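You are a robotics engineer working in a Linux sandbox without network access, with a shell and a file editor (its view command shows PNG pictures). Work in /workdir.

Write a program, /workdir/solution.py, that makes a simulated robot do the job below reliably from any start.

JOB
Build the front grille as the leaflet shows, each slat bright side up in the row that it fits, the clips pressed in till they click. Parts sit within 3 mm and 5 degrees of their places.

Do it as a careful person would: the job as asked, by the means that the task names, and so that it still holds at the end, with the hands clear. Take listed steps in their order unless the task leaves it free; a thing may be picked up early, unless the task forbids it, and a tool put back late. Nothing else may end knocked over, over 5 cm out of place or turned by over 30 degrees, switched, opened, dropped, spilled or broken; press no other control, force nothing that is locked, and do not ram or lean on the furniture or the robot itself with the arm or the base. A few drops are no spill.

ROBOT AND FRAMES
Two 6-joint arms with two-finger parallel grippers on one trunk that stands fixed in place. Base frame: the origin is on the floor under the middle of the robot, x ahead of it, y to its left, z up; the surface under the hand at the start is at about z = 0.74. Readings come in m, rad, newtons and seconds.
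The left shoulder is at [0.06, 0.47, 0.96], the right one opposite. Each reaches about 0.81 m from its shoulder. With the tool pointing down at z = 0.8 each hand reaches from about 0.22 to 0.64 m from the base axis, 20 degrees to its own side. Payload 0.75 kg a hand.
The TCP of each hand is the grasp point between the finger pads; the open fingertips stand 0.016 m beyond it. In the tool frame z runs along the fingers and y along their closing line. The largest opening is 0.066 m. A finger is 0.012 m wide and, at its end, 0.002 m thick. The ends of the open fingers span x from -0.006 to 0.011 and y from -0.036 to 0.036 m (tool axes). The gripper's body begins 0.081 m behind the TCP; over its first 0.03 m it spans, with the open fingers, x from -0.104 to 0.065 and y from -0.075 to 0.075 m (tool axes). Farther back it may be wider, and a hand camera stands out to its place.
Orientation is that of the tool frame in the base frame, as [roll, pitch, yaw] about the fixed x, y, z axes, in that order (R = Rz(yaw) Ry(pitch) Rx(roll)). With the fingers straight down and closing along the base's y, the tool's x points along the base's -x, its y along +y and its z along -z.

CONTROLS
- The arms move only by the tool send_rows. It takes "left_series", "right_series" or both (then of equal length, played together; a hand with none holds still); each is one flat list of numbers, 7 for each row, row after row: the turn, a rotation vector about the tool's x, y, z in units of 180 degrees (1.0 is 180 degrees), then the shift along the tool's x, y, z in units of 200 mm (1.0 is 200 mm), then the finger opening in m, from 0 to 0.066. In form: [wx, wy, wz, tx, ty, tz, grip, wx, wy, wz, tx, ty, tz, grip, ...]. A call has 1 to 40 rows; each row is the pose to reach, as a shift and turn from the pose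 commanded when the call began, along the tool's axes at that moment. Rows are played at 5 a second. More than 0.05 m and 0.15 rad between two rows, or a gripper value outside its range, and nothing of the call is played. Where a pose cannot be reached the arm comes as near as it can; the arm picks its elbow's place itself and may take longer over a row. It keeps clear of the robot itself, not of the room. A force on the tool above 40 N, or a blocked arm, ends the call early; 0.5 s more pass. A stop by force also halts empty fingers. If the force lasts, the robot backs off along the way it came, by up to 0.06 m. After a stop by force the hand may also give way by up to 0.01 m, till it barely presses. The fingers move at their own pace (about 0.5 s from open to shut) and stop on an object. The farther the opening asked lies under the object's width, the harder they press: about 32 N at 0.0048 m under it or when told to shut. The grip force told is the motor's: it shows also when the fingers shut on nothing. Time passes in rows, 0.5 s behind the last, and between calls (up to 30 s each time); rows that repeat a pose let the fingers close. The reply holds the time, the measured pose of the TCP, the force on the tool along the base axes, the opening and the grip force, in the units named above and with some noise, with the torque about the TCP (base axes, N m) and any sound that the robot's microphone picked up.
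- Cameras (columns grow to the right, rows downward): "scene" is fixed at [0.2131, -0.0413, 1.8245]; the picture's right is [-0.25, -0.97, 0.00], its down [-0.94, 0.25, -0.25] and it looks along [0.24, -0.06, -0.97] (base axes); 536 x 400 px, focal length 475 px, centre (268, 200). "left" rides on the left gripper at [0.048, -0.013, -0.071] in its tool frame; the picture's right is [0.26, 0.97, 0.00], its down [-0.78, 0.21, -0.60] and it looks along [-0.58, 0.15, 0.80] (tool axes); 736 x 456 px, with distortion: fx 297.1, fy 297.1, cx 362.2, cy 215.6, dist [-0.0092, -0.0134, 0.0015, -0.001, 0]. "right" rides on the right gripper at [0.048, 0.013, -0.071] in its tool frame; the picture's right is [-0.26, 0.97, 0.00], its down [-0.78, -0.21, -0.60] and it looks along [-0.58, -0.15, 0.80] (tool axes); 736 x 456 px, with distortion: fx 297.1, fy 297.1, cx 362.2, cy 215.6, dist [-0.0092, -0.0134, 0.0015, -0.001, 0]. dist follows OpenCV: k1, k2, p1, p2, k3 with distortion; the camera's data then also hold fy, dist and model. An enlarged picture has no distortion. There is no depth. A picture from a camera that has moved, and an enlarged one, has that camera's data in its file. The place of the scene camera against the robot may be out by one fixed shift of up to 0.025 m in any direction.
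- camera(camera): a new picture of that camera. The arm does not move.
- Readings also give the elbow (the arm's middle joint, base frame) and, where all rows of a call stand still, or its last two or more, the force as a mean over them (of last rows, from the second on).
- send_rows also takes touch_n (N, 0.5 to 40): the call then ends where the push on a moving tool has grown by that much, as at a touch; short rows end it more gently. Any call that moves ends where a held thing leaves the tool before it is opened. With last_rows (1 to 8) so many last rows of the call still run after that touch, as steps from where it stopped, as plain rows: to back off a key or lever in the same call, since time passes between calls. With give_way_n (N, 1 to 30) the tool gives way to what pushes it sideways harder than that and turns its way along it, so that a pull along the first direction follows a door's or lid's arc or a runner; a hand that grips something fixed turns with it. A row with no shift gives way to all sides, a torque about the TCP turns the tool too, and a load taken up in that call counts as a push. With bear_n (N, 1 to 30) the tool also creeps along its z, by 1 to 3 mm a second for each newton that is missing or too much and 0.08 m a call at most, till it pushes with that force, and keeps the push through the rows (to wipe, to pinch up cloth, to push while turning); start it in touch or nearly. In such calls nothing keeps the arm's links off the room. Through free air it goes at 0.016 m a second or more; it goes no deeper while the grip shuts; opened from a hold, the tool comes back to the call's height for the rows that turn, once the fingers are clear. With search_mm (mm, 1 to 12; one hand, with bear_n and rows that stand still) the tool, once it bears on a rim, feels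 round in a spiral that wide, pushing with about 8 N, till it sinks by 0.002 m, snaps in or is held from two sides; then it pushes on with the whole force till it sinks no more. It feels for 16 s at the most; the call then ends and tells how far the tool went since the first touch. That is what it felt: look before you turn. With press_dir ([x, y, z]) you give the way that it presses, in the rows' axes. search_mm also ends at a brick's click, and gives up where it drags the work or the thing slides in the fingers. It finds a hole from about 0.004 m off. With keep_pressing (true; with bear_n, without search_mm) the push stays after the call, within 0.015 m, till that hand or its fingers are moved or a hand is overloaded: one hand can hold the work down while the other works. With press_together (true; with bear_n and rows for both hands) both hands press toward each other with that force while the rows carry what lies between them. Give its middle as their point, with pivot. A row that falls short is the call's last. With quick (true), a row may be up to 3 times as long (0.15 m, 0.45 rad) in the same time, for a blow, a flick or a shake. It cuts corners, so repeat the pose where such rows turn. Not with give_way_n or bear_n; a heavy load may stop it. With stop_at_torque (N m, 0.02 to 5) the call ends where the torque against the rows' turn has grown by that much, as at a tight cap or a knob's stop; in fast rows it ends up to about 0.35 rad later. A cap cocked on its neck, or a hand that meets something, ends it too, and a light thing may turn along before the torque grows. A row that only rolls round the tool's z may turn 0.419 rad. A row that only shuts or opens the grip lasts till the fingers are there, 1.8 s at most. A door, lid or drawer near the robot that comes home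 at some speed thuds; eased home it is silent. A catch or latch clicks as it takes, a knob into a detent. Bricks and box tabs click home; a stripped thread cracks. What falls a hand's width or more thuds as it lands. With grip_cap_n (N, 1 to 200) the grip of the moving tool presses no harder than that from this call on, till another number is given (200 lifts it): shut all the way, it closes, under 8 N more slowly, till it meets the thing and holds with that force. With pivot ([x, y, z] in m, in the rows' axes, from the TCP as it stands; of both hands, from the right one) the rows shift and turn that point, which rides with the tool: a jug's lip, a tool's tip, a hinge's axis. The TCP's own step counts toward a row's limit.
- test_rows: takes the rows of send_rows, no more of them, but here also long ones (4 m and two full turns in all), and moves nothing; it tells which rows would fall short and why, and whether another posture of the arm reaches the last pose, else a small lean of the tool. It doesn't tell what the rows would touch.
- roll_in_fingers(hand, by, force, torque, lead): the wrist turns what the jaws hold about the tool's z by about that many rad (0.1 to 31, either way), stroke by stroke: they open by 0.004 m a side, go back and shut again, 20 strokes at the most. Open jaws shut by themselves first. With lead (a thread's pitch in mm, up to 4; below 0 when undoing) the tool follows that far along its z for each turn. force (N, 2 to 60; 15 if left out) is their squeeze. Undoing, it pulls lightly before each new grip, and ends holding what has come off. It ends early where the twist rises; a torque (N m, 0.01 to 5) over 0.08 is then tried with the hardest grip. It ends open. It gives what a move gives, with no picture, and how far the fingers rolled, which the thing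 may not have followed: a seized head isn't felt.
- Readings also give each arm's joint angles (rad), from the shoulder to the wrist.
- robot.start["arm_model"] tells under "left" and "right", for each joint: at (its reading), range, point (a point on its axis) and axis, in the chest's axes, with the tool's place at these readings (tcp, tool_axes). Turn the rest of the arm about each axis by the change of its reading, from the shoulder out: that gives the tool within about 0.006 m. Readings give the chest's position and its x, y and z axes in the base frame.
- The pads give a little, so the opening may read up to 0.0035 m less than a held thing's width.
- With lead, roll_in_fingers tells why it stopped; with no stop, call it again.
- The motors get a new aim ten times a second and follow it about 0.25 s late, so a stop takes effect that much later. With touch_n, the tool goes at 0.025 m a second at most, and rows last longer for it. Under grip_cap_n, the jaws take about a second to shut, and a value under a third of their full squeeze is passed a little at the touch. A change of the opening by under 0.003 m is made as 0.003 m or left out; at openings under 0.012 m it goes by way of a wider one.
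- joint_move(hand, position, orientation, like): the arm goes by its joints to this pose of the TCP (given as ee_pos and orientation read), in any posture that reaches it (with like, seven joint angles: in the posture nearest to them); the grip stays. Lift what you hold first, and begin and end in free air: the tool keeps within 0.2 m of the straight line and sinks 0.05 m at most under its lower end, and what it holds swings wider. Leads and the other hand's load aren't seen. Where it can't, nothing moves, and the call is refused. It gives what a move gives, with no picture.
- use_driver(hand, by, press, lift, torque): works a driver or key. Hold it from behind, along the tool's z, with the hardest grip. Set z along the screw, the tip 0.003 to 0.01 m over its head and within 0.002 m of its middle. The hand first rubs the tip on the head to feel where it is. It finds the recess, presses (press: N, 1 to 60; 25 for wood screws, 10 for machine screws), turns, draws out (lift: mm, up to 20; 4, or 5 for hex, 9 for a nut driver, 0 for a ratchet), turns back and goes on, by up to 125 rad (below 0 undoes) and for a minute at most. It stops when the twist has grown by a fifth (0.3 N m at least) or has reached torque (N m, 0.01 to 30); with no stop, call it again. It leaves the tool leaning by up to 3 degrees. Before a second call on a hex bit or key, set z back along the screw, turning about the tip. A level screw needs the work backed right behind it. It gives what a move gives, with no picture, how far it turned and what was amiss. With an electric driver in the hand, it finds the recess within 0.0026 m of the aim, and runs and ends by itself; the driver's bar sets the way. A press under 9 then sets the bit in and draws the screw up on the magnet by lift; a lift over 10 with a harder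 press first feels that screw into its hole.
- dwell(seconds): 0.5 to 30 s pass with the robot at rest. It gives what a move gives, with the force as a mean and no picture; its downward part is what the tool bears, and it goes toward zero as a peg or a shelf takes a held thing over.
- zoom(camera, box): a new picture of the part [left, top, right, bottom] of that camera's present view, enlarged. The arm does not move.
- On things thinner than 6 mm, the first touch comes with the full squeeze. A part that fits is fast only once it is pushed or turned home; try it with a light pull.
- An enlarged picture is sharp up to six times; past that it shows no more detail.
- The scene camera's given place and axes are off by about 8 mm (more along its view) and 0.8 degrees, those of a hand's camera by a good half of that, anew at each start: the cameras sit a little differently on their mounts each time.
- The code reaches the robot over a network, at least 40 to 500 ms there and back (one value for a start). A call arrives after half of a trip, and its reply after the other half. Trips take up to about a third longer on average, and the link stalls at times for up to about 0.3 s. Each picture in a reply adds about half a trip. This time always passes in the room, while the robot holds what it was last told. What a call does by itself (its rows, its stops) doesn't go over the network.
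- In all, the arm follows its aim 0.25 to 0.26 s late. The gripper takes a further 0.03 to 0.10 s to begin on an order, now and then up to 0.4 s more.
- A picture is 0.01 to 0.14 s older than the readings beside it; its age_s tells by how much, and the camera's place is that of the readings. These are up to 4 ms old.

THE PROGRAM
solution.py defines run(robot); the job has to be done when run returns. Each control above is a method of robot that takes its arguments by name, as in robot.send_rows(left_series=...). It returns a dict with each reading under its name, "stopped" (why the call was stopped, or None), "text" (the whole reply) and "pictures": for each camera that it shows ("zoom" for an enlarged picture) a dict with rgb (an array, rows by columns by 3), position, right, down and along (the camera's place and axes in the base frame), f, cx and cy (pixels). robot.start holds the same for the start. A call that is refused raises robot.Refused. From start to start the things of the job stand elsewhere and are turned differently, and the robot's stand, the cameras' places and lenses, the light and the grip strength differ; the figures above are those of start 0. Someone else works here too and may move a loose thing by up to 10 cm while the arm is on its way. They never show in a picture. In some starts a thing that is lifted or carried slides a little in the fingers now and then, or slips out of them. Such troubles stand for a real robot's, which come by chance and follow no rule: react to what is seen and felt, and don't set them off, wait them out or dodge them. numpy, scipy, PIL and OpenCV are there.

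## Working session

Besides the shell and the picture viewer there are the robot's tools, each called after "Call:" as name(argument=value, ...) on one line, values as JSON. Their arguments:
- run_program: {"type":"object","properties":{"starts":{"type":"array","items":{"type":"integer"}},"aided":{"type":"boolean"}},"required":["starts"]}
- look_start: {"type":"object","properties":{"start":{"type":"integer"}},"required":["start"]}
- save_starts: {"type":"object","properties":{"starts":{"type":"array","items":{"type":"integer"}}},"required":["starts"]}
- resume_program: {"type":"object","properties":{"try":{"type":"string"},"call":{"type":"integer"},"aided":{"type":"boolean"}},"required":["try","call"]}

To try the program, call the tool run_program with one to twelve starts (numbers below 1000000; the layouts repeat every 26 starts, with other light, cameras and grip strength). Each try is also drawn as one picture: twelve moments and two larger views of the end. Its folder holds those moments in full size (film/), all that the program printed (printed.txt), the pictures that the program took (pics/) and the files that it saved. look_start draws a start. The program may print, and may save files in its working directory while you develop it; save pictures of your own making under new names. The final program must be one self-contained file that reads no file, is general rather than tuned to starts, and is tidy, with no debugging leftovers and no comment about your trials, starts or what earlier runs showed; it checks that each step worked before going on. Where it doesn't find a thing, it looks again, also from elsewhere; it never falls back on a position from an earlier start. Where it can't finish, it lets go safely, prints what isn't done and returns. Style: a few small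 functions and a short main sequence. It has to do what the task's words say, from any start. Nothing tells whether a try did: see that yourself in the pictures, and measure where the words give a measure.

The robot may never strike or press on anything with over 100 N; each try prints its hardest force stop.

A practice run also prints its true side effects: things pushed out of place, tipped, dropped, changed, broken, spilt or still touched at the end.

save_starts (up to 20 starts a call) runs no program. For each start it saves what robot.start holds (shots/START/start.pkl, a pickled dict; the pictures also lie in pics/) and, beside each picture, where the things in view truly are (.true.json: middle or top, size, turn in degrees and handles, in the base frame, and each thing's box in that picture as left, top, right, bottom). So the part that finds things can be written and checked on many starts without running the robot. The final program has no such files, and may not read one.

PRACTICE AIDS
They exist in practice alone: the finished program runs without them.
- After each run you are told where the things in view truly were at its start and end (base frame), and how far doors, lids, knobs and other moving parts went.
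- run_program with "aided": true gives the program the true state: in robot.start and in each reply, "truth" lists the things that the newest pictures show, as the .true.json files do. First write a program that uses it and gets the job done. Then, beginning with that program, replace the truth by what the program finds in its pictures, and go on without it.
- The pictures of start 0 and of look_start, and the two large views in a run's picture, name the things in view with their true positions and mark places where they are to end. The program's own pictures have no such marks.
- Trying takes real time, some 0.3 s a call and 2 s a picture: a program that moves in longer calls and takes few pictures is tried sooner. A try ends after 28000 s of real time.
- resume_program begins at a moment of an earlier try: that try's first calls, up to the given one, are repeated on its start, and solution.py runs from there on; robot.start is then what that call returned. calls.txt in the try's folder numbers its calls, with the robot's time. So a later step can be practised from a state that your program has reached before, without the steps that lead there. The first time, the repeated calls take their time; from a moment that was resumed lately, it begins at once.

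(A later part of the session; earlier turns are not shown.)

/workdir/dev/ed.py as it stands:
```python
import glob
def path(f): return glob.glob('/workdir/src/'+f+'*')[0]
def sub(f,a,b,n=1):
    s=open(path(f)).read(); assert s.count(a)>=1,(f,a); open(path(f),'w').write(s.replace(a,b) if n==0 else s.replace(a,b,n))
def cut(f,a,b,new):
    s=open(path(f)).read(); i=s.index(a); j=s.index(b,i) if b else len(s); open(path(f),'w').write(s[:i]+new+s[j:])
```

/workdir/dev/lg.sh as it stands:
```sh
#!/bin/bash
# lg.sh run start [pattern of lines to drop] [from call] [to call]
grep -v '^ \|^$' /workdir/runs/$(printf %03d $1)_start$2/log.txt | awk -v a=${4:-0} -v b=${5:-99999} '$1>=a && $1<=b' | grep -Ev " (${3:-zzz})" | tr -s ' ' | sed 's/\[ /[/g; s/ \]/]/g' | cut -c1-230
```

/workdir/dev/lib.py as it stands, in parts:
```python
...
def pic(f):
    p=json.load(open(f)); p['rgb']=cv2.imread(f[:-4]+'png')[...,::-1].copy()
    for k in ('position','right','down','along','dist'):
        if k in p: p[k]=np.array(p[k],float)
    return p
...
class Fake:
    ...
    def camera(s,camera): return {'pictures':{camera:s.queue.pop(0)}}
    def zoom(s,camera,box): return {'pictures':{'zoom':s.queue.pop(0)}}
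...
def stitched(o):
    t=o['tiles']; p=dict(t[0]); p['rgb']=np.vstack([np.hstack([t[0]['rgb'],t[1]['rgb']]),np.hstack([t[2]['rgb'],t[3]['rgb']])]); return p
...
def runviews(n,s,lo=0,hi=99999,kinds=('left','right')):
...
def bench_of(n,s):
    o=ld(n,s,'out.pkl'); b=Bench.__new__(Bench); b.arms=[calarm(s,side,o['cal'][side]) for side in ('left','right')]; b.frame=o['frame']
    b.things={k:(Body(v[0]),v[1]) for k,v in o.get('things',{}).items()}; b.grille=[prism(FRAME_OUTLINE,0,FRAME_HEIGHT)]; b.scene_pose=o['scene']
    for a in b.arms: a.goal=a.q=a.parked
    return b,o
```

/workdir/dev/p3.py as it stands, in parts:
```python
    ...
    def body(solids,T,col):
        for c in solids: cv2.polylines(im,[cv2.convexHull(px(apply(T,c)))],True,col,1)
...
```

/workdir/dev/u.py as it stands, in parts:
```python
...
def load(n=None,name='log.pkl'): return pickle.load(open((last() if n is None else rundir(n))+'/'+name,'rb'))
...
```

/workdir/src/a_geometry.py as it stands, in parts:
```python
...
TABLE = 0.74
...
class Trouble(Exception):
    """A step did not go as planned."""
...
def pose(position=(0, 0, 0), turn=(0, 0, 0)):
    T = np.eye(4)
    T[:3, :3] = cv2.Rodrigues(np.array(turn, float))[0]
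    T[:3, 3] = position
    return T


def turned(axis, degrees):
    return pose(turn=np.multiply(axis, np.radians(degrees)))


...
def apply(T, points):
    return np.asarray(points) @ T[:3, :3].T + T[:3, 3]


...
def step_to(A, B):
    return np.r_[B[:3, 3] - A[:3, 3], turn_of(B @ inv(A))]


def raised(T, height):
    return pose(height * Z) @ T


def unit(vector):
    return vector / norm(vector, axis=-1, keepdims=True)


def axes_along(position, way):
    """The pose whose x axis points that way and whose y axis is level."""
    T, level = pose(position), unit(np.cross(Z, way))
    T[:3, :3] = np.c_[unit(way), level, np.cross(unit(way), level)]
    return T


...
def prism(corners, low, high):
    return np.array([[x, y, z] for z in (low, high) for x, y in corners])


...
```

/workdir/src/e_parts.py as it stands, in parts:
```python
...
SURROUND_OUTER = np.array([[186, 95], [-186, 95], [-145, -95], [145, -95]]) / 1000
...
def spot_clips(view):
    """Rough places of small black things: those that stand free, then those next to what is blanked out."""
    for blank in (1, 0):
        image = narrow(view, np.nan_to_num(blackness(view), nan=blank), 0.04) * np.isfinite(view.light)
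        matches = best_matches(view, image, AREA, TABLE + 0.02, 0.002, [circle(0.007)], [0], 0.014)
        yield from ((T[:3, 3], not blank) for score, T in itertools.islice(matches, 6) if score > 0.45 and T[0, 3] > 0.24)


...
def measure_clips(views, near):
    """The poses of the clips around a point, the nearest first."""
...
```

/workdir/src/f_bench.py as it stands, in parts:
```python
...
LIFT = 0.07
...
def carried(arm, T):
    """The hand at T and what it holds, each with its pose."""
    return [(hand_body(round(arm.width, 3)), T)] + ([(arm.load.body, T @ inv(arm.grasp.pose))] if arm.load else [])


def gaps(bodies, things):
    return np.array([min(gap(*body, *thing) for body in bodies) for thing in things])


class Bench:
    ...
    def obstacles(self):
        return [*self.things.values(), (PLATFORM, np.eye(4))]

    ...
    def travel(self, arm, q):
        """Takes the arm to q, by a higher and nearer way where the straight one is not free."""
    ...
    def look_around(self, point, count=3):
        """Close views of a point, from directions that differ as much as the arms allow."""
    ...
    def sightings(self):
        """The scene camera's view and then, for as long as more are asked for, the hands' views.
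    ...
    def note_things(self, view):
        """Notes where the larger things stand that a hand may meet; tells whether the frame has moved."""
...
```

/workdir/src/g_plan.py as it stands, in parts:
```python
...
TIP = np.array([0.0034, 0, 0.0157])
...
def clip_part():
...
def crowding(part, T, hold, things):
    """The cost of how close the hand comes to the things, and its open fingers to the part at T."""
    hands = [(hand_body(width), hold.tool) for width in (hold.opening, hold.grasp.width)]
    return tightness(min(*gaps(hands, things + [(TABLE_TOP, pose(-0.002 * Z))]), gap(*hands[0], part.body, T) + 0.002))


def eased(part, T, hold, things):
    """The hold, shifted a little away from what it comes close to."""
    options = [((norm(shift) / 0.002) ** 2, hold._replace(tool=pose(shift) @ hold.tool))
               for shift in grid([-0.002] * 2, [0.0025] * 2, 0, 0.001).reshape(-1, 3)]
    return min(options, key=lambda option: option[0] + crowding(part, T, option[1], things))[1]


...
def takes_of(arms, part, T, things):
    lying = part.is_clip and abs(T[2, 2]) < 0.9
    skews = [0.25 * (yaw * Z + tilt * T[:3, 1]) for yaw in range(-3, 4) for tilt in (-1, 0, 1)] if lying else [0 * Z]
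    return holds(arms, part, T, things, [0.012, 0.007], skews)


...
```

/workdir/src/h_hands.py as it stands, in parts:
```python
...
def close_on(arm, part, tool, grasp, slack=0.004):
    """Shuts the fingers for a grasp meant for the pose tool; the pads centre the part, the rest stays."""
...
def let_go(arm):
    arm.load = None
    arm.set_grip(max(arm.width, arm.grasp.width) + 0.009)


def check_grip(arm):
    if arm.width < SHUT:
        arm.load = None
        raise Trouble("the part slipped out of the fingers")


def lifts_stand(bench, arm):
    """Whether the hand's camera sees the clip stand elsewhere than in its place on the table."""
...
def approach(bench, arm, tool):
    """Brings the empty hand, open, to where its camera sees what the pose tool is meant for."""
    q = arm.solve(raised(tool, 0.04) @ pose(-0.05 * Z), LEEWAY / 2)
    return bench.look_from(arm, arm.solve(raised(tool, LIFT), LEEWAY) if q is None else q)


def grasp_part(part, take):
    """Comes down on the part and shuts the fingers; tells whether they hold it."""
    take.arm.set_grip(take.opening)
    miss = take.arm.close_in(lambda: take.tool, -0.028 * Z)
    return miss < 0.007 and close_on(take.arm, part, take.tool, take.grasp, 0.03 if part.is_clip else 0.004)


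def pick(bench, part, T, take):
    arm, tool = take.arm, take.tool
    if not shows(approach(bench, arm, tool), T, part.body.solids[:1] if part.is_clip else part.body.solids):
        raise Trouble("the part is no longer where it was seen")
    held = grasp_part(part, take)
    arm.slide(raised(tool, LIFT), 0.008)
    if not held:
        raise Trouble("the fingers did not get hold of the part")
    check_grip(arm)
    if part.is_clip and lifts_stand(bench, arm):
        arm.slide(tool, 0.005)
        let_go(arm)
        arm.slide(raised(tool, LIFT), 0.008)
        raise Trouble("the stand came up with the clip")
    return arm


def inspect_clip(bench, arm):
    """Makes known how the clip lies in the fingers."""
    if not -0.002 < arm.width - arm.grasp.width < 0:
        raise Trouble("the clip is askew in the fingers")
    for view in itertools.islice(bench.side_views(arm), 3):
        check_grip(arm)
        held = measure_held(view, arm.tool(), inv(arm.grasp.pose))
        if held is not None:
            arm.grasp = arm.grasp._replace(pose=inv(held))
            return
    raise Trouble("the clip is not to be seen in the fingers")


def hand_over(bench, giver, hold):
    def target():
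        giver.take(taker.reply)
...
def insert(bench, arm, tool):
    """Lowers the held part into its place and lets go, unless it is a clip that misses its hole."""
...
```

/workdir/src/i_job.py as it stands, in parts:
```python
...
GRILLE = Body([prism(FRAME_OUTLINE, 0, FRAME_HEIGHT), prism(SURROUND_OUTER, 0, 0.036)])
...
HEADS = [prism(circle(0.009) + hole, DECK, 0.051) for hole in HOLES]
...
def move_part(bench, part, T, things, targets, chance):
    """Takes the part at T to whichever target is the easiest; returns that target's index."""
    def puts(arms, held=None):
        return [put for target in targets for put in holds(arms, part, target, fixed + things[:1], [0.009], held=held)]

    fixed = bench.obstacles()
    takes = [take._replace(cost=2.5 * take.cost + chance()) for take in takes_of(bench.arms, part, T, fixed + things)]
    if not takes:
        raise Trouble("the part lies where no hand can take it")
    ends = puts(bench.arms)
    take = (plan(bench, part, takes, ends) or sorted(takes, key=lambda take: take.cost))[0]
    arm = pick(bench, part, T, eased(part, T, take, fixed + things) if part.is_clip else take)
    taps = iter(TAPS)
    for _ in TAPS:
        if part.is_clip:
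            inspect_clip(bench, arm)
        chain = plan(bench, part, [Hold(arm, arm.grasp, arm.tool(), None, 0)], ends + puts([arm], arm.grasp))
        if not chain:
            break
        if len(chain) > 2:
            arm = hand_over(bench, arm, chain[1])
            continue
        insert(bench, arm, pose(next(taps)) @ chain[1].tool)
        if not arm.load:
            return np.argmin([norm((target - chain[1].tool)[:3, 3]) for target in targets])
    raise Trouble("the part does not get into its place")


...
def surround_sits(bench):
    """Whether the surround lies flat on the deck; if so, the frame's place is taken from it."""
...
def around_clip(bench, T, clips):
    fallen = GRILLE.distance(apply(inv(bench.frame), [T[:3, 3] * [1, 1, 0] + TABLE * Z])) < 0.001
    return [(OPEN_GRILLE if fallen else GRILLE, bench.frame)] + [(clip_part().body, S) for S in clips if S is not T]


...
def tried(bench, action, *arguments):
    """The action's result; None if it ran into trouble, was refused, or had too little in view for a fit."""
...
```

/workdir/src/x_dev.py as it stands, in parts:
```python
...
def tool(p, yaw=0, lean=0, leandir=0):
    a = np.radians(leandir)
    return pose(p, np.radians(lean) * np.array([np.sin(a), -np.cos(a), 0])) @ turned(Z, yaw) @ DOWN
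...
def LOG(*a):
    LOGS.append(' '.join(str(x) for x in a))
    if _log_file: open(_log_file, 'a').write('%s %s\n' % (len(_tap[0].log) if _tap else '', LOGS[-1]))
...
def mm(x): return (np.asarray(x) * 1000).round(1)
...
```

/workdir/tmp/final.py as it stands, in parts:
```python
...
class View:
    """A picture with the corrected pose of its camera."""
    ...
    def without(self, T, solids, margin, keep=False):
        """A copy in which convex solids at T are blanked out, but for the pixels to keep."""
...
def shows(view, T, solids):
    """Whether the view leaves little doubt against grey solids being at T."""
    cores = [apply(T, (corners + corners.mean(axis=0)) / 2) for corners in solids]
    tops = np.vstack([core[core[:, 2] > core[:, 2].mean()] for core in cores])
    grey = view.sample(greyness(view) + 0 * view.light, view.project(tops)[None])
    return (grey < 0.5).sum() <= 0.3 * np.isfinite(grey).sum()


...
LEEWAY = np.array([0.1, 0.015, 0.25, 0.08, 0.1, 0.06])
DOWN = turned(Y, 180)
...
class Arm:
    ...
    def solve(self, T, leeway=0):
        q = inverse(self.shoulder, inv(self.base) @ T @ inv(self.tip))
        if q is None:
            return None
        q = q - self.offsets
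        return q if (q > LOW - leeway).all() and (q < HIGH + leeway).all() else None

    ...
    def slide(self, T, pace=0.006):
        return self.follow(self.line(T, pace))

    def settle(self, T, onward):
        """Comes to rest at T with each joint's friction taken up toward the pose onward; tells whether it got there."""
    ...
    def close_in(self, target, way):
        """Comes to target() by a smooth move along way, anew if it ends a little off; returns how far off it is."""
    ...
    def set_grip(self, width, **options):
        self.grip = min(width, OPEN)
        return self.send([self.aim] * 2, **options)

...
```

View /workdir/tmp/m.png

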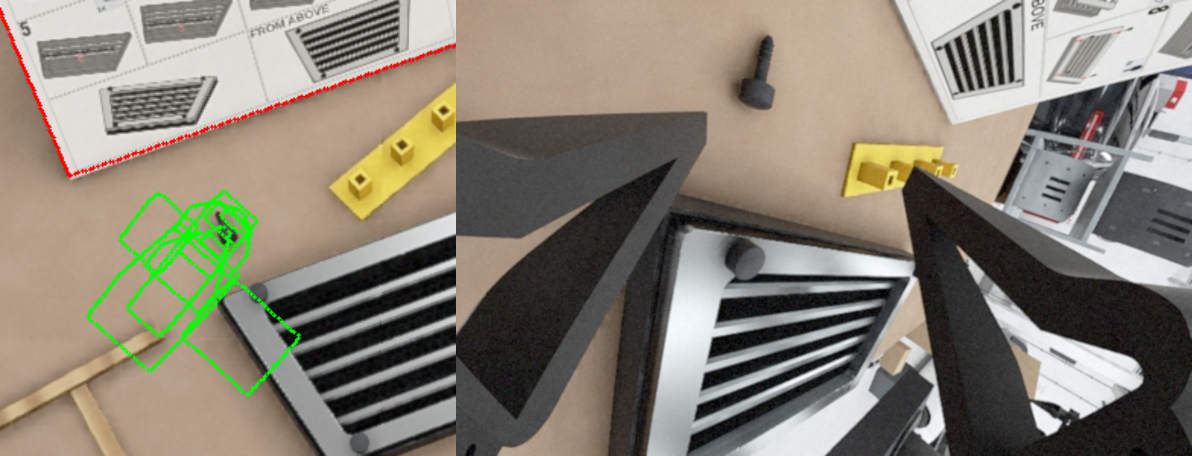

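```bash
cd /workdir/dev; cat real.py; cat m28.py | head -30; cd ..; grep -l "plan" runs/0{42,44,45,46,47,57}_*/log.txt | while read f; do awk -v f=$(echo $f | cut -d/ -f2) '/=====/{step=$3} /plan/ && step=="clip" && !p {split($0,a,";"); line=a[1]; c=$0; sub(/;.*/,"",c); n=split(c,w," "); cost=substr(w[n-1],2)+0; if(cost>17){p=1; printf "%s %s |", f, line}} p&&/miss|closed/{printf " %s |", $0} p&&/held|TROUBLE/{print " "$2,$3,$4,$5,$6,$7,$8; p=0}' $f; done | tr -s ' ' | sed 's/\[ /[/g; s/ \]/]/g; s/_start/ /' | sed -E 's/[0-9]+ miss \[[^]]*\]/m/g; s/[0-9]+ closed [a-z]+ ([0-9.]+ [0-9.]+) \[[^]]*\]/W \1/' | cut -c1-170
```

```text
from lib import *
def allthings(s):
    out=[]
    for k in range(s%26,160,26):
        for f in glob.glob(f'/workdir/shots/{k}/pics/*.true.json'):
            for x in json.load(open(f))['things']:
                if not any(y['name']==x['name'] and norm(np.subtract(y['centre'],x['centre']))<0.008 for y in out): out.append(x)
    return out
def layout(s):
    t=allthings(s); get=lambda n:[x for x in t if n in x['name']]
    b=Bench.__new__(Bench); b.arms=[Arm(Fake(s),side) for side in ('left','right')]
    flat=lambda x:pose([*x['centre'][:2],TABLE])@turned(Z,x['yaw'])
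    b.frame=flat(get('frame')[0]); b.things={}
    if get('stand'): b.things['stand']=Body(STAND_SOLIDS),flat(get('stand')[0])
    if get('leaflet'):
        L=get('leaflet')[0]; b.things['leaflet']=Body([LEAFLET_SOLID]),flat(L)@turned(Z,90)@pose(-0.0965*X)
    clips=[]
    for c in get('push clip'):
        if c['tilt']>45: clips.append(pose(c['centre'])@turned(Z,c['yaw'])@turned(Y,-c['tilt'])@pose(0.008*Z))
        else: clips.append(pose([*c["centre"][:2],TABLE+0.0365]))
    b.grille=[prism(FRAME_OUTLINE,0,0.029),prism(SURROUND_OUTER,0,0.036)]
    for a in b.arms: a.goal=a.q=a.parked
    return b,clips
import glob,re,sys
# every first pick of a lying clip: grasp, cost, misses, width, outcome
rows=[]
for f in sorted(glob.glob('/workdir/runs/0%s_start*/log.txt'%sys.argv[1])):
    txt=open(f).read(); name=f.split('/')[3].replace('_start',' ')
    for part in re.split(r'\n(?=\d+ =====)',txt):
        if not re.match(r'\d+ ===== clip',part): continue
        L=[l.replace('[',' ').replace(']',' ').replace(';',' ').split() for l in part.split('\n')]; L=[w for w in L if len(w)>1]
        pl=next((w for w in L if w[1]=='plan'),None); cl=next((w for w in L if w[1]=='clip'),None)
        if not pl or float(cl[6])>25: continue
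        cost=float(pl[8][1:])/2.5
        if cost<float(sys.argv[2]): continue
        i=next((k for k,w in enumerate(L) if w[1] in('closed','TROUBLE')),len(L)-1)
        mis=[w[-1] for w in L[:i] if w[1]=='miss']; tr=next((' '.join(w[2:8]) for w in L if w[1]=='TROUBLE'),'ok')
        rows.append((L[i][4] if L[i][1]=='closed' else '-','%s@%s (%s,%s) lean%s c%.0f o%s miss %s w%s %s'%(name,L[0][0],cl[4],cl[5],pl[7],cost,pl[9],','.join(mis),L[i][3],tr)))
for r in sorted(rows): print(*r)
044 107 730 plan 73.2 l [0. 0. 1.7] 32 c51.8 0.032 | m 1.3 | W 17.8 17.0 | TROUBLE the clip is askew in the
044 129 556 plan 58.2 l [0. 2.5 -9.] 90 c50.1 0.052 | m 1.2 | W 35.7 38.0 | TROUBLE the clip is askew in the
044 129 1038 plan 43.3 l [-3. 0. -19.] 89 c23.8 0.019 | m 1.6 | W 5.7 6.6 | held 0.76 0.66 [-4.5 0.1] -2 [
045 110 625 plan 50.5 l [-0. -2. 5.] 90 c42.5 0.028 | m 1.4 | W 9.7 9.8 | held 0.73 0.64 [1.5 2.3] 15 [0.
045 116 768 plan 54.0 r [-0. -2. 5.] 90 c46.0 0.02 | m 2.1 | m 4.9 | m 2.7 | m 2.4 | W 9.9 9.8 | TROUBLE the clip is askew in the
045 118 614 plan 27.3 r [-0. -2. 5.] 90 c19.1 0.025 | m 3.7 | m 4.0 | m 1.9 | W 0.0 9.8 | TROUBLE the fingers did not get hold
045 118 660 plan 38.1 r [-0. -2. 5.] 90 c29.9 0.03 | m 5.1 | m 4.9 | m 1.2 | W 5.8 9.8 | TROUBLE the clip is askew in the
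045 118 709 plan 46.9 r [0. 0. 1.7] 33 c45.2 0.024 | m 12.8 | TROUBLE the fingers did not get hold
045 120 674 plan 43.5 r [2.5 0. -17.4] 122 c33.7 0.022 | m 1.6 | W 6.7 6.6 | TROUBLE the clip is askew in the
045 120 714 plan 39.1 r [-0. -2. 5.] 90 c29.3 0.03 | m 4.3 | m 2.8 | m 1.5 | STOP send_rows stopped in row 2 (right
045 120 852 plan 46.1 r [4.5 0. -13.] 90 c25.9 0.024 | m 2.3 | m 1.1 | W 5.8 6.6 | held 0.73 0.59 [0.2 -3.6] 14
045 140 515 plan 21.5 r [2.7 0. 2.] 42 c18.3 0.029 | m 5.7 | m 1.5 | W 16.5 17.0 | held 0.73 0.71 [2.7 2.4] 0 [0.6
045 140 729 plan 36.5 l [-0. -2. 5.] 90 c19.5 0.025 | m 4.5 | m 3.5 | m 3.2 | m 2.2 | W 8.5 9.8 | held 0.76 0.68 [-1.3 3.4] 125 [-0.4
046 116 304 plan 23.8 r [-2.7 0. 2.] 41 c20.7 0.029 | m 1.6 | W 16.3 17.0 | held 0.68 0.62 [-0.8 0.9] 0 [1.
046 118 608 plan 30.3 r [-0. -2. 5.] 90 c22.3 0.025 | m 3.2 | m 2.2 | m 2.1 | W 9.4 9.8 | held 0.76 0.69 [-4.1 2.6] 11 [0.
046 120 359 plan 38.6 r [-0. -2. 5.] 90 c28.8 0.03 | m 1.8 | m 3.6 | m 0.8 | W 8.1 9.8 | held 0.75 0.69 [-13.9 -5.6] 28 [
046 120 574 plan 43.4 r [2.5 0. -17.4] 122 c33.7 0.022 | m 1.5 | W 5.8 6.6 | held 0.76 0.7 [-3.8 -6.] 16
046 122 412 plan 34.0 r [0. 2.5 -9.] 90 c25.8 0.05 | m 2.2 | m 1.2 | W 36.4 38.0 | held 0.7 0.44 [-0.5 -0.2] 12 [-0.2
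046 122 535 plan 55.4 r [-2.6 0. -20.5] 59 c45.4 0.017 | m 1.4 | W 5.8 6.6 | held 0.77 0.67 [-1.6 0.2] 2 [
046 124 685 plan 28.5 r [4.4 0. -14.] 77 c17.8 0.024 | m 1.0 | W 6.5 6.6 | held 0.75 0.63 [-0.9 -2.9] 12 [
046 129 430 plan 31.7 l [0. 2.5 -9.] 90 c23.5 0.05 | m 2.8 | m 1.7 | W 36.2 38.0 | held 0.71 0.45 [0.2 1.4] 123 [
046 129 820 plan 79.5 l [-0. -2. 5.] 90 c62.5 0.025 | m 6.3 | m 10.5 | TROUBLE the fingers did not get hold
046 129 895 plan 67.2 l [-0. -2. 5.] 90 c50.1 0.027 | m 2.4 | m 1.5 | W 9.5 9.8 | held 0.75 0.65 [-0.5 1.6] 5 [-0.2
047 116 948 plan 39.6 r [-0. -2. 5.] 90 c28.4 0.03 | m 1.9 | m 1.4 | W 0.0 9.8 | TROUBLE the fingers did not get hold
047 116 998 plan 38.0 r [0. 2.5 -9.] 90 c26.7 0.05 | m 1.5 | W 36.5 38.0 | held 0.6 0.42 [2.7 -0.5] 0
047 118 600 plan 27.0 r [2.8 0. -17.8] 113 c18.8 0.019 | m 1.3 | W 6.1 6.6 | held 0.78 0.73 [-0.7 2.4] -4 [0.2
047 118 747 plan 41.4 r [0. 2.5 -9.] 90 c29.4 0.05 | m 1.1 | W 36.4 38.0 | held 0.7 0.44 [0.3 0.4] 55 [0.8
047 120 911 plan 53.2 r [2.5 0. -17.4] 122 c34.8 0.022 | m 1.9 | m 2.3 | m 2.2 | W 5.5 6.6 | held 0.77 0.68 [-4.1 -6.2] 16 [-0.8
047 122 676 plan 34.2 r [0. 2.5 -9.] 90 c26.1 0.05 | m 1.4 | W 36.4 38.0 | held 0.72 0.45 [1.3 -0.5] 10
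047 122 774 plan 44.5 r [-0. -2. 5.] 90 c36.5 0.03 | m 1.5 | W 9.4 9.8 | held 0.77 0.69 [-3.5 1.7] 12 [
047 124 605 plan 25.2 l [4.1 0. -11.2] 113 c17.2 0.022 | m 1.5 | W 6.5 6.6 | held 0.76 0.68 [-3.2 -0.3] 3 [-0.4
047 124 788 plan 37.9 r [-0. -2. 5.] 90 c29.6 0.03 | m 2.9 | m 3.0 | m 0.5 | W 9.5 9.8 | held 0.75 0.66 [0.9 2.3] 123 [
047 129 894 plan 36.1 l [3.2 0. 2.6] 53 c31.6 0.024 | m 1.7 | m 1.4 | W 16.5 17.0 | held 0.74 0.66 [0.1 2.9] 0 [
057 1017 563 plan 27.0 r [3.2 0. 2.6] 53 c22.6 0.029 | m 0.4 | W 16.6 17.0 | held 0.71 0.62 [1.6 0.8] -1 [
057 1017 961 plan 59.5 l [3.2 0. 2.6] 53 c55.2 0.024 | m 14.6 | TROUBLE the fingers did not get hold
057 1017 1043 plan 58.9 l [3.2 0. 2.6] 53 c54.6 0.024 | m 13.5 | TROUBLE the fingers did not get hold
057 1017 1126 plan 90.4 l [-0. -2. 5.] 90 c82.4 0.032 | m 1.3 | W 0.0 9.8 | TROUBLE the fingers did not get hold
057 1018 581 plan 28.1 r [-0. -2. 5.] 90 c19.4 0.022 | m 1.2 | W 9.3 9.8 | held 0.73 0.69 [1.8 1.1] 170 [1.4
057 1018 788 plan 32.0 l [-0. -2. 5.] 90 c24.0 0.022 | m 1.1 | W 9.3 9.8 | STOP send_rows stopped in row 6 (left
057 1019 744 plan 20.3 r [2.7 0. 2.] 42 c17.2 0.029 | m 2.5 | m 4.3 | m 2.0 | W 16.3 17.0 | held 0.73 0.73 [2.4 3.6] 1 [
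057 1020 676 plan 33.7 r [-0. -2. 5.] 90 c18.2 0.027 | m 2.8 | m 4.5 | m 0.6 | W 9.0 9.8 | held 0.76 0.71 [4.3 2.4] 55 [
057 1020 877 plan 28.0 l [-0. -2. 5.] 90 c20.0 0.025 | m 1.8 | m 1.0 | W 9.5 9.8 | held 0.76 0.7 [0.8 1.7] 170 [
057 1022 664 plan 37.6 r [-0. -2. 5.] 90 c21.6 0.027 | m 1.7 | m 0.4 | W 9.4 9.8 | held 0.75 0.67 [-1.1 1.8] 12 [
057 1022 797 plan 35.7 r [-2.7 0. 2.] 41 c32.6 0.024 | m 0.9 | W 16.4 17.0 | held 0.73 0.61 [-2.6 0.5] 2 [0.grep: runs/042_*/log.txt: No such file or directory
```

```bash
cd /workdir/dev; cat > m49.py <<'E'
from lib import *
def bench_at(n,s,call):
    b,o=bench_of(n,s); vs,_=runviews(n,s,call-80,call,('scene',))
    t=[v.pic for v in vs if v.pic['f']<1500][-4:]
    b.scene=View(stitched({'tiles':t}),o['scene']); b.note_things(b.scene); b.grille[1:]=[prism(SURROUND_OUTER,0,0.04),*HEADS]; return b,o
def lying(p,z): return axes_along(np.array(p)/1000+TABLE*Z,-np.array(z))@turned(Y,-90)
def show(b,T,k=8):
    things=b.obstacles()+around_clip(b,T,[])
    for h in sorted(takes_of(b.arms,clip_part(),T,things),key=lambda h:h.cost)[:k]:
        q=h.arm.solve(h.tool,LEEWAY); rel=inv(T)@h.tool@inv(h.grasp.pose)
        print(h.arm.side[0],mm(apply(h.grasp.pose,TIP)),'lean',int(np.degrees(np.arccos(-h.grasp.pose[2,2]))),'cost %.1f'%h.cost,'crowd %.1f'%crowding(clip_part(),T,h,things),'open',h.opening,'tilt',int(np.degrees(np.arccos(-h.tool[2,2]))),'roll',int(np.degrees(np.arcsin(h.tool[2,1]))),'skew',int(np.degrees(np.arccos(rel[2,2].clip(-1,1)))),q[[1,2,4]].round(2))
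if __name__=='__main__':
    b,o=bench_at(57,1017,961); show(b,lying([649.5,11.9,8.9],[-0.97,0.11,0.23])); print()
    b,o=bench_at(57,1018,788); show(b,lying([648.4,26.8,7.8],[0.77,0.6,0.22])); print()
    for i in range(799,803): print(o['log'][i][0],len(o['log'][i][1].get('left_series',[]))//7,o['log'][i][2]['text'][-330:])
E
python3 m49.py
```

```text
l [-1.2  0.   4.1] lean 52 cost 21.3 crowd 6.7 open 0.024 tilt 46 roll -43 skew 0 [1.19 0.79 0.5 ]
l [1.2 0.  4.1] lean 53 cost 21.4 crowd 6.7 open 0.024 tilt 46 roll 43 skew 0 [1.17 0.84 0.47]
l [3.2 0.  2.6] lean 53 cost 22.1 crowd 14.0 open 0.024 tilt 46 roll 43 skew 0 [1.18 0.82 0.48]
l [0.  0.  1.7] lean 32 cost 23.0 crowd 1.4 open 0.034 tilt 43 roll 0 skew 41 [1.18 0.78 0.46]
l [0.  0.  1.1] lean 24 cost 23.2 crowd 1.3 open 0.034 tilt 53 roll -14 skew 41 [1.16 0.91 0.39]
l [-2.7  0.   2. ] lean 41 cost 24.7 crowd 1.0 open 0.034 tilt 48 roll -9 skew 44 [1.19 0.81 0.47]
l [0.  0.  0.3] lean 11 cost 25.6 crowd 3.2 open 0.034 tilt 52 roll -18 skew 44 [1.17 0.89 0.4 ]
l [0.  0.  1.7] lean 33 cost 27.3 crowd 6.6 open 0.026 tilt 44 roll 40 skew 19 [1.19 0.78 0.52]

l [-0. -2.  5.] lean 90 cost 9.6 crowd 4.0 open 0.022 tilt 46 roll 12 skew 0 [1.13 0.9  0.33]
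l [ 0.   2.5 -9. ] lean 90 cost 23.0 crowd 1.9 open 0.052 tilt 43 roll -1 skew 20 [1.16 0.82 0.42]
l [1.5 0.  5. ] lean 90 cost 24.2 crowd 11.1 open 0.024 tilt 46 roll -43 skew 0 [1.14 0.88 0.33]
l [-1.5  0.   5. ] lean 89 cost 24.4 crowd 11.1 open 0.024 tilt 46 roll 43 skew 0 [1.14 0.9  0.32]
l [4. 0. 5.] lean 90 cost 26.6 crowd 20.1 open 0.024 tilt 46 roll -43 skew 0 [1.16 0.86 0.33]
l [-4.  0.  5.] lean 89 cost 26.8 crowd 20.1 open 0.024 tilt 46 roll 43 skew 0 [1.15 0.88 0.32]
l [  4.1   0.  -11.2] lean 113 cost 29.5 crowd 16.8 open 0.03 tilt 49 roll -8 skew 44 [1.19 0.85 0.45]
l [3.4 0.  7.1] lean 122 cost 29.8 crowd 4.8 open 0.028 tilt 46 roll -14 skew 41 [1.18 0.81 0.43]

send_rows 2 0.05]
right_grip_width: 0.0658
right_finger_force: 0.0
right_joint angles: [-1.492, 0.325, 0.0, 1.185, -0.009, 1.503, 0.014]
right_elbow: [0.072, -0.6219, 1.2252]
left joints allow a turn about the tool's z of: [2.443, -3.491]
chest position: [-0.0002, 0.0001, 0.96]
chest axes: [[1.0, 0.0, 0.0], [0.0, 1.0, 0.0], [0.0, 0.0, 1.0]]
send_rows 2 0.01]
right_grip_width: 0.0658
right_finger_force: 0.1
right_joint angles: [-1.492, 0.325, 0.0, 1.185, -0.009, 1.503, 0.014]
right_elbow: [0.072, -0.6219, 1.2252]
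left joints allow a turn about the tool's z of: [2.443, -3.491]
chest position: [-0.0002, 0.0001, 0.96]
chest axes: [[1.0, 0.0, 0.0], [0.0, 1.0, 0.0], [0.0, 0.0, 1.0]]
send_rows 10  -0.01, 1.506, 0.014]
right_elbow: [0.072, -0.6219, 1.2252]
left joints allow a turn about the tool's z of: [2.618, -3.491]
chest position: [-0.0002, 0.0001, 0.96]
chest axes: [[1.0, 0.0, 0.0], [0.0, 1.0, 0.0], [0.0, 0.0, 1.0]]
stopped in row 6 (left hand): the held thing left the tool; the commanded pose is now the measured one
send_rows 2  0.02]
right_grip_width: 0.0658
right_finger_force: 0.0
right_joint angles: [-1.492, 0.325, 0.0, 1.185, -0.01, 1.506, 0.014]
right_elbow: [0.072, -0.6219, 1.2252]
left joints allow a turn about the tool's z of: [2.618, -3.491]
chest position: [-0.0002, 0.0001, 0.96]
chest axes: [[1.0, 0.0, 0.0], [0.0, 1.0, 0.0], [0.0, 0.0, 1.0]]
```

```bash
cd /workdir; cat dev/mkres.py src/x_res.py src/x_rec.py; grep "=====" runs/057_start1018/log.txt | head -14; grep -c . runs/057_start1018/calls.txt; sed -n '470,476p' runs/057_start1018/calls.txt | cut -c1-150
```

```text
# mkres.py run start exp : builds solution.py for resume_program
import sys,base64,zlib,subprocess
from lib import *
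n,s,exp=int(sys.argv[1]),int(sys.argv[2]),sys.argv[3]
o=ld(n,s,'out.pkl'); st={k:o[k] for k in('cal','frame','scene')}
if 'given' in o: st['given']=o['given']; st['shape']=o['shape']
else:
    p=pickle.load(open(f'/workdir/shots/{s}/start.pkl','rb')); st['shape']=p['pictures']['scene']['rgb'].shape
    f=Fake(s); f.start=p; st['given']={x:Arm(f,x).given_mount for x in('left','right')}
blob=base64.b64encode(zlib.compress(pickle.dumps(st))).decode()
src=''.join(open(f).read() for f in sorted(glob.glob('/workdir/src/[a-w]_*.py')))+open('/workdir/src/x_dev.py').read()
src+=f'\nimport base64,zlib\nST=pickle.loads(zlib.decompress(base64.b64decode("{blob}")))\n'+open('/workdir/src/x_res.py').read()+open(f'/workdir/src/x_{exp}.py').read()
compile(src,'s','exec'); open('/workdir/solution.py','w').write(src)
def restore(robot):
    r = robot.send_rows(left_series=[0, 0, 0, 0, 0, 0, min(0.066, robot.start['left_grip_width'])]) if 'left_ee_pos' in robot.start else robot.dwell(seconds=0.5)
    st = dict(r); st['pictures'] = {'scene': dict(rgb=np.zeros(ST['shape']))}
    for side in ('left', 'right'):
        T = pose(r[side + '_ee_pos'], Rotation.from_euler('xyz', r[side + '_orientation']).as_rotvec()) @ ST['given'][side]
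        st['pictures'][side] = dict(position=T[:3, 3], right=T[:3, 0], down=T[:3, 1], along=T[:3, 2])
    robot.start = st
    b = Bench.__new__(Bench); b.robot, b.things, b.frame, b.scene_pose = robot, {}, ST['frame'], ST['scene']
    b.grille = [prism(FRAME_OUTLINE, 0, FRAME_HEIGHT)]; b.scene = b.earlier = b.stray = b.stand_home = None; b.holes, b.earlier_clicks = list(HOLES), 0
    b.arms = [Arm(robot, s) for s in ('left', 'right')]
    for a in b.arms:
        a.__dict__.update(ST['cal'][a.side]); a.jump(a.q)
    SAVE(b)
    return b
def run(robot):
    robot = Tap(robot)
    try: go(restore(robot))
    except Trouble as t: print('NOT DONE', t)
    except Exception:
        import traceback; t = traceback.format_exc(); LOG(t); print(t[-250:])
    finally:
        OUT['log'] = robot.log; pickle.dump(OUT, open('out.pkl', 'wb'))
def go(bench):
    surround_sits(bench)
    fit_clips(bench)
    bench.park(*bench.arms)
TRIES = 4
89 ===== slat 1 0
152 ===== slat 2 0
204 ===== slat 3 0
239 ===== slat 3 1
290 ===== slat 4 0
322 ===== slat 4 1
384 ===== slat 5 0
435 ===== the surround 0
479 ===== clip 1 0
561 ===== clip 2 0
669 ===== clip 3 0
766 ===== clip 4 0
815 ===== clip 4 1
848 ===== clip 4 2
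1047
470 1079.8 s send_rows
471 1082.7 s send_rows
472 1083.9 s send_rows
473 1085.2 s send_rows
474 1089.1 s send_rows
475 1090.3 s send_rows
476 1090.7 s camera
```

```bash
cd /workdir && python3 - <<'E'
import sys; sys.path.insert(0,'dev')
from ed import *
cut('h_','def grasp_part','def inspect_clip','''def grasp_part(part, take):
    """Comes down on the part in the plane of the pads and shuts the fingers; tells whether they hold it."""
    across = take.tool[:3, 1]
    take.arm.set_grip(take.opening)
    miss = take.arm.close_in(lambda: take.tool, 0.028 * unit(across[2] * across - Z))
    return miss < 0.007 and close_on(take.arm, part, take.tool, take.grasp, 0.03 if part.is_clip else 0.004)


def way_out(arm, tool, things):
    """The pose to lift to; far out it also lies nearer, so that a part that slips stays within reach."""
    inward = (arm.shoulder - tool[:3, 3]) * [1, 1, 0]
    for most in (0.09, 0.05):
        shift = np.clip(norm(inward) - 0.62, 0, most) * unit(inward) + LIFT * Z
        way = [pose(share * shift) @ tool for share in (0.05, 0.15, 0.3, 0.5, 0.75, 1)]
        if all(arm.solve(T) is not None and gaps(carried(arm, T), things).min() > 0.006 for T in way):
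            return way[-1]
    return raised(tool, LIFT)


def pick(bench, part, T, take, things):
    arm, tool = take.arm, take.tool
    if not shows(approach(bench, arm, tool), T, part.body.solids[:1] if part.is_clip else part.body.solids):
        raise Trouble("the part is no longer where it was seen")
    held = grasp_part(part, take)
    out = way_out(arm, tool, things) if held and part.is_clip else raised(tool, LIFT)
    LOG('out', mm(step_to(tool, out)[:3]), 'tilt', int(np.degrees(np.arccos(-tool[2, 2]))), 'roll', int(np.degrees(np.arcsin(tool[2, 1]))), 'skew', int(np.degrees(np.arccos((inv(T) @ tool @ inv(take.grasp.pose))[2, 2].clip(-1, 1)))))
    arm.slide(out, 0.008)
    if not held:
        raise Trouble("the fingers did not get hold of the part")
    check_grip(arm)
    if part.is_clip and lifts_stand(bench, arm):
        arm.slide(tool, 0.005)
        let_go(arm)
        arm.slide(out, 0.008)
        raise Trouble("the stand came up with the clip")
    return arm


''')
sub('i_',"eased(part, T, take, fixed + things) if part.is_clip else take)","eased(part, T, take, fixed + things) if part.is_clip else take, fixed + things)")
E
cat > src/x_far.py <<'E'
def grab(bench, arms, T, pol=0):
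    part = clip_part(); things = bench.obstacles() + around_clip(bench, T, [])
    takes = takes_of(arms, part, T, things)
    if not takes: raise Trouble('no take')
    take = min(takes, key=lambda h: h.cost + pol * 16 * h.tool[2, 1] ** 2)
    LOG('TAKE', take.arm.side, 'r', mm(norm((T[:3, 3] - take.arm.shoulder)[:2])), mm(apply(take.grasp.pose, TIP)), round(take.cost, 1), take.opening)
    return pick(bench, part, T, eased(part, T, take, things), things)
def lay(bench, arm, spots, rng):
    def lowered(tool):
        return raised(tool, TABLE + 0.001 - min(apply(T, body.points)[:, 2].min() for body, T in carried(arm, tool)))
    things, held = bench.obstacles() + [(GRILLE, bench.frame)], inv(arm.grasp.pose)
    flat = min((lowered(DOWN @ turned(Y, lean)) for lean in range(-39, 40, 3)), key=lambda tool: apply(tool @ held, arm.load.body.middle)[2] + 0.01 * tool[2, 2])
    for _ in range(500):
        tool = turned(Z, rng.uniform(0, 360)) @ flat; spot = spots[rng.integers(len(spots))]
        tool = pose((spot - apply(tool @ held, 0.005 * Z)) * [1, 1, 0]) @ tool
        above = arm.solve(raised(tool, LIFT))
        if above is not None and arm.solve(tool) is not None and gaps(carried(arm, tool), things).min() > 0.012:
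            bench.travel(arm, above); arm.settle(raised(tool, 0.02), tool); arm.slide(tool, 0.005); let_go(arm); arm.slide(raised(tool, LIFT), 0.008)
            return spot
    raise Trouble('nowhere')
def see(bench, place):
    views = bench.look_around(np.r_[place[:2], TABLE + 0.015])
    clips = measure_clips([v.without(bench.frame, bench.grille, 1) for v in views], place)
    if clips: return clips[0]
    view = next(bench.sightings())
    place = min((p for p, _ in spot_clips(view)), key=lambda p: norm(p - place))
    return measure_clips([v.without(bench.frame, bench.grille, 1) for v in bench.look_around(np.r_[place[:2], TABLE + 0.015])], place)[0]
def go(bench):
    rng = np.random.default_rng(SEED); left, right = bench.arms
    surround_sits(bench); view = next(bench.sightings())
    sh = apply(right.base, right.shoulder)
    spots = [sh * [1, 1, 0] + r * np.array([np.cos(a), np.sin(a), 0]) for r in (0.715, 0.72, 0.725) for a in np.radians(np.arange(48, 64, 1))]
    spots = [p for p in spots if gaps([(clip_part().body, pose(p + 0.76 * Z))], bench.obstacles() + [(GRILLE, bench.frame)]).min() > 0.035]
    LOG('spots', len(spots), spots[0], spots[-1])
    place = min((p for p, _ in spot_clips(view)), key=lambda p: -p[1])
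    for k in range(N):
        try:
            LOG('=====', k)
            T = see(bench, place); place = T[:3, 3]
            if k % 2 == 0 or 1:
                grab(bench, [left], T); place = lay(bench, left, spots, rng); T = see(bench, place); place = T[:3, 3]
            LOG('FAR', k, int(np.degrees(np.arctan2(*(-T[1::-1, 2])) - np.arctan2(*(T[:2, 3] - sh[:2])[::-1]))))
            grab(bench, [right], T, k % 2)
            LOG('RESULT held', mm(right.width))
            low = raised(right.tool(), -LIFT + 0.003)
            if gaps(carried(right, low), bench.obstacles() + [(GRILLE, bench.frame)]).min() < 0.008:
                place = lay(bench, right, [np.array([x, y, 0]) for x in (0.54, 0.55, 0.56) for y in (-0.02, 0, 0.02)], rng) if 0 else place
                low = pose((place - apply(right.tool() @ inv(right.grasp.pose), 0 * Z)) + 0.003 * Z) @ right.tool()
            place = apply(low, TIP); right.slide(low, 0.006); let_go(right); right.slide(raised(low, LIFT), 0.008)
        except (Trouble, IndexError) as t:
            LOG('RESULT trouble', t)
            for arm in bench.arms: tried(bench, free_hand, arm)
SEED, N = 1, 16
E
cd dev; python3 mkres.py 57 1018 far
```

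```text
(no output)
```

Call:
resume_program(try="057_start1018", call=479)

```text
start 1018: the program ran to its end; ended at 2052 s after 289 calls; force stops 0; side effects: none; picture: runs/058_start1018/film.png
truly, at the start (base frame, m): grille frame middle [0.392, -0.135, 0.755], turned -89.0 degrees; shortest grille slat middle [0.443, 0.145, 0.76], turned -4.0 degrees; short grille slat middle [0.527, 0.285, 0.748], turned 160.0 degrees; medium grille slat middle [0.44, 0.105, 0.76], turned -4.0 degrees; long grille slat middle [0.446, 0.185, 0.76], turned -4.0 degrees; longest grille slat middle [0.449, 0.225, 0.76], turned -4.0 degrees; grille surround middle [0.517, -0.565, 0.747], turned -147.0 degrees; push clip middle [0.622, 0.029, 0.747], turned 145.0 degrees; push clip middle [0.583, -0.112, 0.752], turned 171.0 degrees; push clip middle [0.569, -0.145, 0.766], turned -108.0 degrees; push clip middle [0.591, -0.262, 0.747], turned 133.0 degrees; slat rest middle [0.446, 0.185, 0.746], turned -4.0 degrees; clip stand middle [0.577, -0.119, 0.757], turned -108.0 degrees
truly, at the end (base frame, m): grille frame middle [0.392, -0.136, 0.755], turned -88.0 degrees; shortest grille slat middle [0.337, -0.138, 0.756], turned -88.0 degrees; short grille slat middle [0.364, -0.137, 0.756], turned 92.0 degrees; medium grille slat middle [0.391, -0.136, 0.756], turned -88.0 degrees; long grille slat middle [0.418, -0.135, 0.756], turned -88.0 degrees; longest grille slat middle [0.445, -0.135, 0.756], turned 92.0 degrees; grille surround middle [0.391, -0.136, 0.772], turned -88.0 degrees; push clip middle [0.627, -0.028, 0.749], turned 39.0 degrees; push clip middle [0.583, -0.114, 0.752], turned -141.0 degrees; push clip middle [0.569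, -0.145, 0.766], turned -108.0 degrees; push clip middle [0.591, -0.262, 0.747], turned 133.0 degrees; clip stand middle [0.577, -0.119, 0.757], turned -108.0 degrees; leaflet middle [0.783, -0.084, 0.873], turned -100.0 degrees; slat rest middle [0.446, 0.185, 0.746], turned -4.0 degrees
```

```bash
cd /workdir; dev/lg.sh 58 1018 'settle|things|frame|around|stand |head|surround|SEATED|grip|clip 0\.[0-7]' | head -90 | cut -c1-130
```

```text
15 spots 18 [0.4919 0.106 0.] [0.4333 0.1544 0.]
15 ===== 0
26 clip 0.98 0.72 [648.3 26.8 8.4] [0.77 0.6 0.23]
26 TAKE left r 736.6 [-0. -2. 5.] 9.5 0.025
37 miss [0.8 -0.8 1.7] 1.9
42 miss [-0.1 0.1 -0.5] 0.5
44 STOP send_rows stopped in row 2 (left hand): the held thing left the tool; the commanded pose is now the measured one
44 closed left 0.0 9.8 [1.3 -1.6 0.1 1.7 3.1 1.8]
45 out [0. 0. 70.] tilt 46 roll 13 skew 13
46 RESULT trouble the fingers did not get hold of the part
48 ===== 1
77 clip 0.95 0.59 [654. -39.7 8.7] [0.85 -0.53 -0.05]
77 RESULT trouble no take
79 ===== 2
92 clip 0.98 0.61 [653.7 -39.6 8.6] [0.85 -0.53 -0.06]
92 RESULT trouble no take
94 ===== 3
107 clip 0.98 0.61 [653.6 -39.6 8.7] [0.85 -0.53 -0.06]
107 RESULT trouble no take
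109 ===== 4
122 clip 0.98 0.61 [653.6 -39.7 9.1] [0.85 -0.53 -0.04]
122 RESULT trouble no take
124 ===== 5
137 clip 0.98 0.59 [653.6 -39.6 8.8] [0.85 -0.53 -0.03]
137 RESULT trouble no take
139 ===== 6
152 clip 0.98 0.61 [653.8 -39.6 8.7] [0.85 -0.53 -0.05]
152 RESULT trouble no take
154 ===== 7
167 clip 0.98 0.6 [653.7 -39.7 8.8] [0.85 -0.53 -0.05]
167 RESULT trouble no take
169 ===== 8
182 clip 0.97 0.6 [653.9 -39.6 8.1] [0.84 -0.53 -0.07]
182 RESULT trouble no take
184 ===== 9
197 clip 0.97 0.58 [653.7 -39.7 8.7] [0.85 -0.53 -0.05]
197 RESULT trouble no take
199 ===== 10
212 clip 0.97 0.59 [653.8 -39.7 8.8] [0.85 -0.53 -0.04]
212 RESULT trouble no take
214 ===== 11
227 clip 0.97 0.58 [653.7 -39.6 8.6] [0.85 -0.53 -0.05]
227 RESULT trouble no take
229 ===== 12
242 clip 0.97 0.57 [653.7 -39.7 8.6] [0.85 -0.53 -0.04]
242 RESULT trouble no take
244 ===== 13
257 clip 0.98 0.58 [653.7 -39.6 8.7] [0.85 -0.53 -0.05]
257 RESULT trouble no take
259 ===== 14
272 clip 0.97 0.61 [653.8 -39.7 8.7] [0.85 -0.53 -0.04]
272 RESULT trouble no take
274 ===== 15
287 clip 0.98 0.63 [653.7 -39.7 8.8] [0.85 -0.53 -0.05]
287 RESULT trouble no take
```

```bash
cd /workdir; dev/lg.sh 58 1018 'things|frame|around' 26 46 | cut -c1-130; grep -h -B3 -A4 "closed .* 9.8 " runs/0{45,46,47,57}_*/log.txt | tr -s ' ' | sed 's/\[ /[/g; s/ \]/]/g' | awk '/grip 5/{a=$4} /grip 200/{b=$4} /closed/{printf "%s %s %s %s %s %s %s %s |", a,b,$6,$7,$8,$9,$10,$11} /STOP/{printf " STOP"} /held [0-9]|TROUBLE/{printf " %s %s %s %s %s %s",$2,$3,$4,$5,$6,$7} /^--/{print ""}' | cut -c1-130
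```

```text
26 clip 0.98 0.72 [648.3 26.8 8.4] [0.77 0.6 0.23]
26 clip 0.72 0.22 [636.2 20.8 4.3] [-0.92 -0.26 -0.28]
26 TAKE left r 736.6 [-0. -2. 5.] 9.5 0.025
36 settle [-0.7 0.3 -2. 2.1 4.6 1.3]
37 miss [0.8 -0.8 1.7] 1.9
41 settle [-0.2 1.1 0.2 1.2 0.5 -4.]
42 miss [-0.1 0.1 -0.5] 0.5
43 grip 5 9.9 4.5 1213.0
44 STOP send_rows stopped in row 2 (left hand): the held thing left the tool; the commanded pose is now the measured one
44 grip 200 0.0 0.1 1214.5
44 closed left 0.0 9.8 [1.3 -1.6 0.1 1.7 3.1 1.8]
45 out [0. 0. 70.] tilt 46 roll 13 skew 13
46 RESULT trouble the fingers did not get hold of the part
10.1 9.7 [-0.7 2.6 -0.8 -6.6 -7.1 4.7] | held 0.73 0.64 [1.5 2.3] 15
10.6 9.9 [2. 0.5 -0.4 -3.2 13.6 0.3] | TROUBLE the clip is askew in
0.0 0.0 [-1.1 -5.8 1.4 15.3 -2.8 1.2] | TROUBLE the fingers did not get
6.5 5.8 [3.2 -0.6 -1.5 7.7 -0.7 5.9] | TROUBLE the clip is askew in
 STOP18.0 0.0 [-2.9 -1.2 -1. 5. -5.9 -0.8] | TROUBLE the fingers did not get
9.4 8.5 [1.7 -4.9 0.5 17. 9.4 4.7] | held 0.76 0.68 [-1.3 3.4] 125
9.6 8.7 [-2.4 0.8 0.2 2.2 -12.7 0.2] | held 0.78 0.72 [3.2 3.1] 102
10.1 9.4 [2.1 0.4 -0.3 0.8 7.6 -3.2] | held 0.76 0.69 [-4.1 2.6] 11
9.0 8.1 [0.1 0.2 -1.5 4.9 -2.3 -3.6] | held 0.75 0.69 [-13.9 -5.6] 28
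13.0 9.5 [-1.1 0.2 0.5 -3. -2.4 3.2] | held 0.75 0.65 [-0.5 1.6] 5
0.0 0.0 [2. 3.2 -2.1 -4.8 6. 3.2] | TROUBLE the fingers did not get
15.7 9.3 [-0.3 -0.9 0.3 -3.9 0.5 1.8] | held 0.76 0.66 [-0.9 1.8] 57
 STOP17.3 9.4 [-0.3 1.7 -0.4 -3.4 5.7 -3.1] | held 0.77 0.69 [-3.5 1.7] 12
10.2 9.5 [-0.7 -1.1 -0.6 4.2 -2. -0.7] | held 0.75 0.66 [0.9 2.3] 123
11.2 9.7 [-0.1 0.1 -0.7 0.1 -5.4 -3.7] | held 0.75 0.68 [2.5 2.2] 169
0.0 0.0 [0.8 -2.3 -0.5 1.8 0.1 1.1] | TROUBLE the fingers did not get
9.7 9.3 [-0. -0.7 1. 4.2 -2.1 -1.4] | held 0.73 0.69 [1.8 1.1] 170
10.1 9.3 [1.8 -0.6 -0. 0.6 6.4 2.9] | STOP TROUBLE the part slipped out of
14.3 9.0 [-0.9 0.2 0.3 -2.1 -9.5 -0.1] | held 0.76 0.71 [4.3 2.4] 55
10.1 9.5 [-0.8 3.2 0.4 -7.3 -2.6 -0.8] | held 0.76 0.7 [0.8 1.7] 170
10.5 9.4 [1.3 -0.4 -0.3 1. -2. 4.1] | held 0.75 0.67 [-1.1 1.8] 12
```

```bash
cd /workdir; cat > src/x_sq.py <<'E'
def run(robot):
    for f in (5, 8, 11, 14, 17, 20, 24, 28, 200):
        r = robot.send_rows(left_series=[0, 0, 0, 0, 0, 0, 0] * 2, grip_cap_n=f)
        w = r['left_grip_width']
        r = robot.dwell(seconds=3)
        print(f, w, r['left_grip_width'], r['left_finger_force'], end=' | ')
        if f == 5: robot.camera(camera='left'); robot.zoom(camera='left', box=[280, 130, 450, 240])
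        if r['left_grip_width'] < 0.002: break
E
cp src/x_sq.py solution.py; head -3 runs/058_start1018/calls.txt; sed -n '518,525p' runs/058_start1018/calls.txt; tail -1 runs/058_start1018/calls.txt
```

```text
1 3.6 s joint_move
2 6.9 s joint_move
3 7.2 s zoom
518 1203.5 s send_rows
519 1206.0 s send_rows
520 1208.5 s send_rows
521 1210.7 s send_rows
522 1213.0 s send_rows
523 1214.5 s send_rows
524 1216.0 s send_rows
525 1218.8 s send_rows
768 2051.4 s send_rows
```

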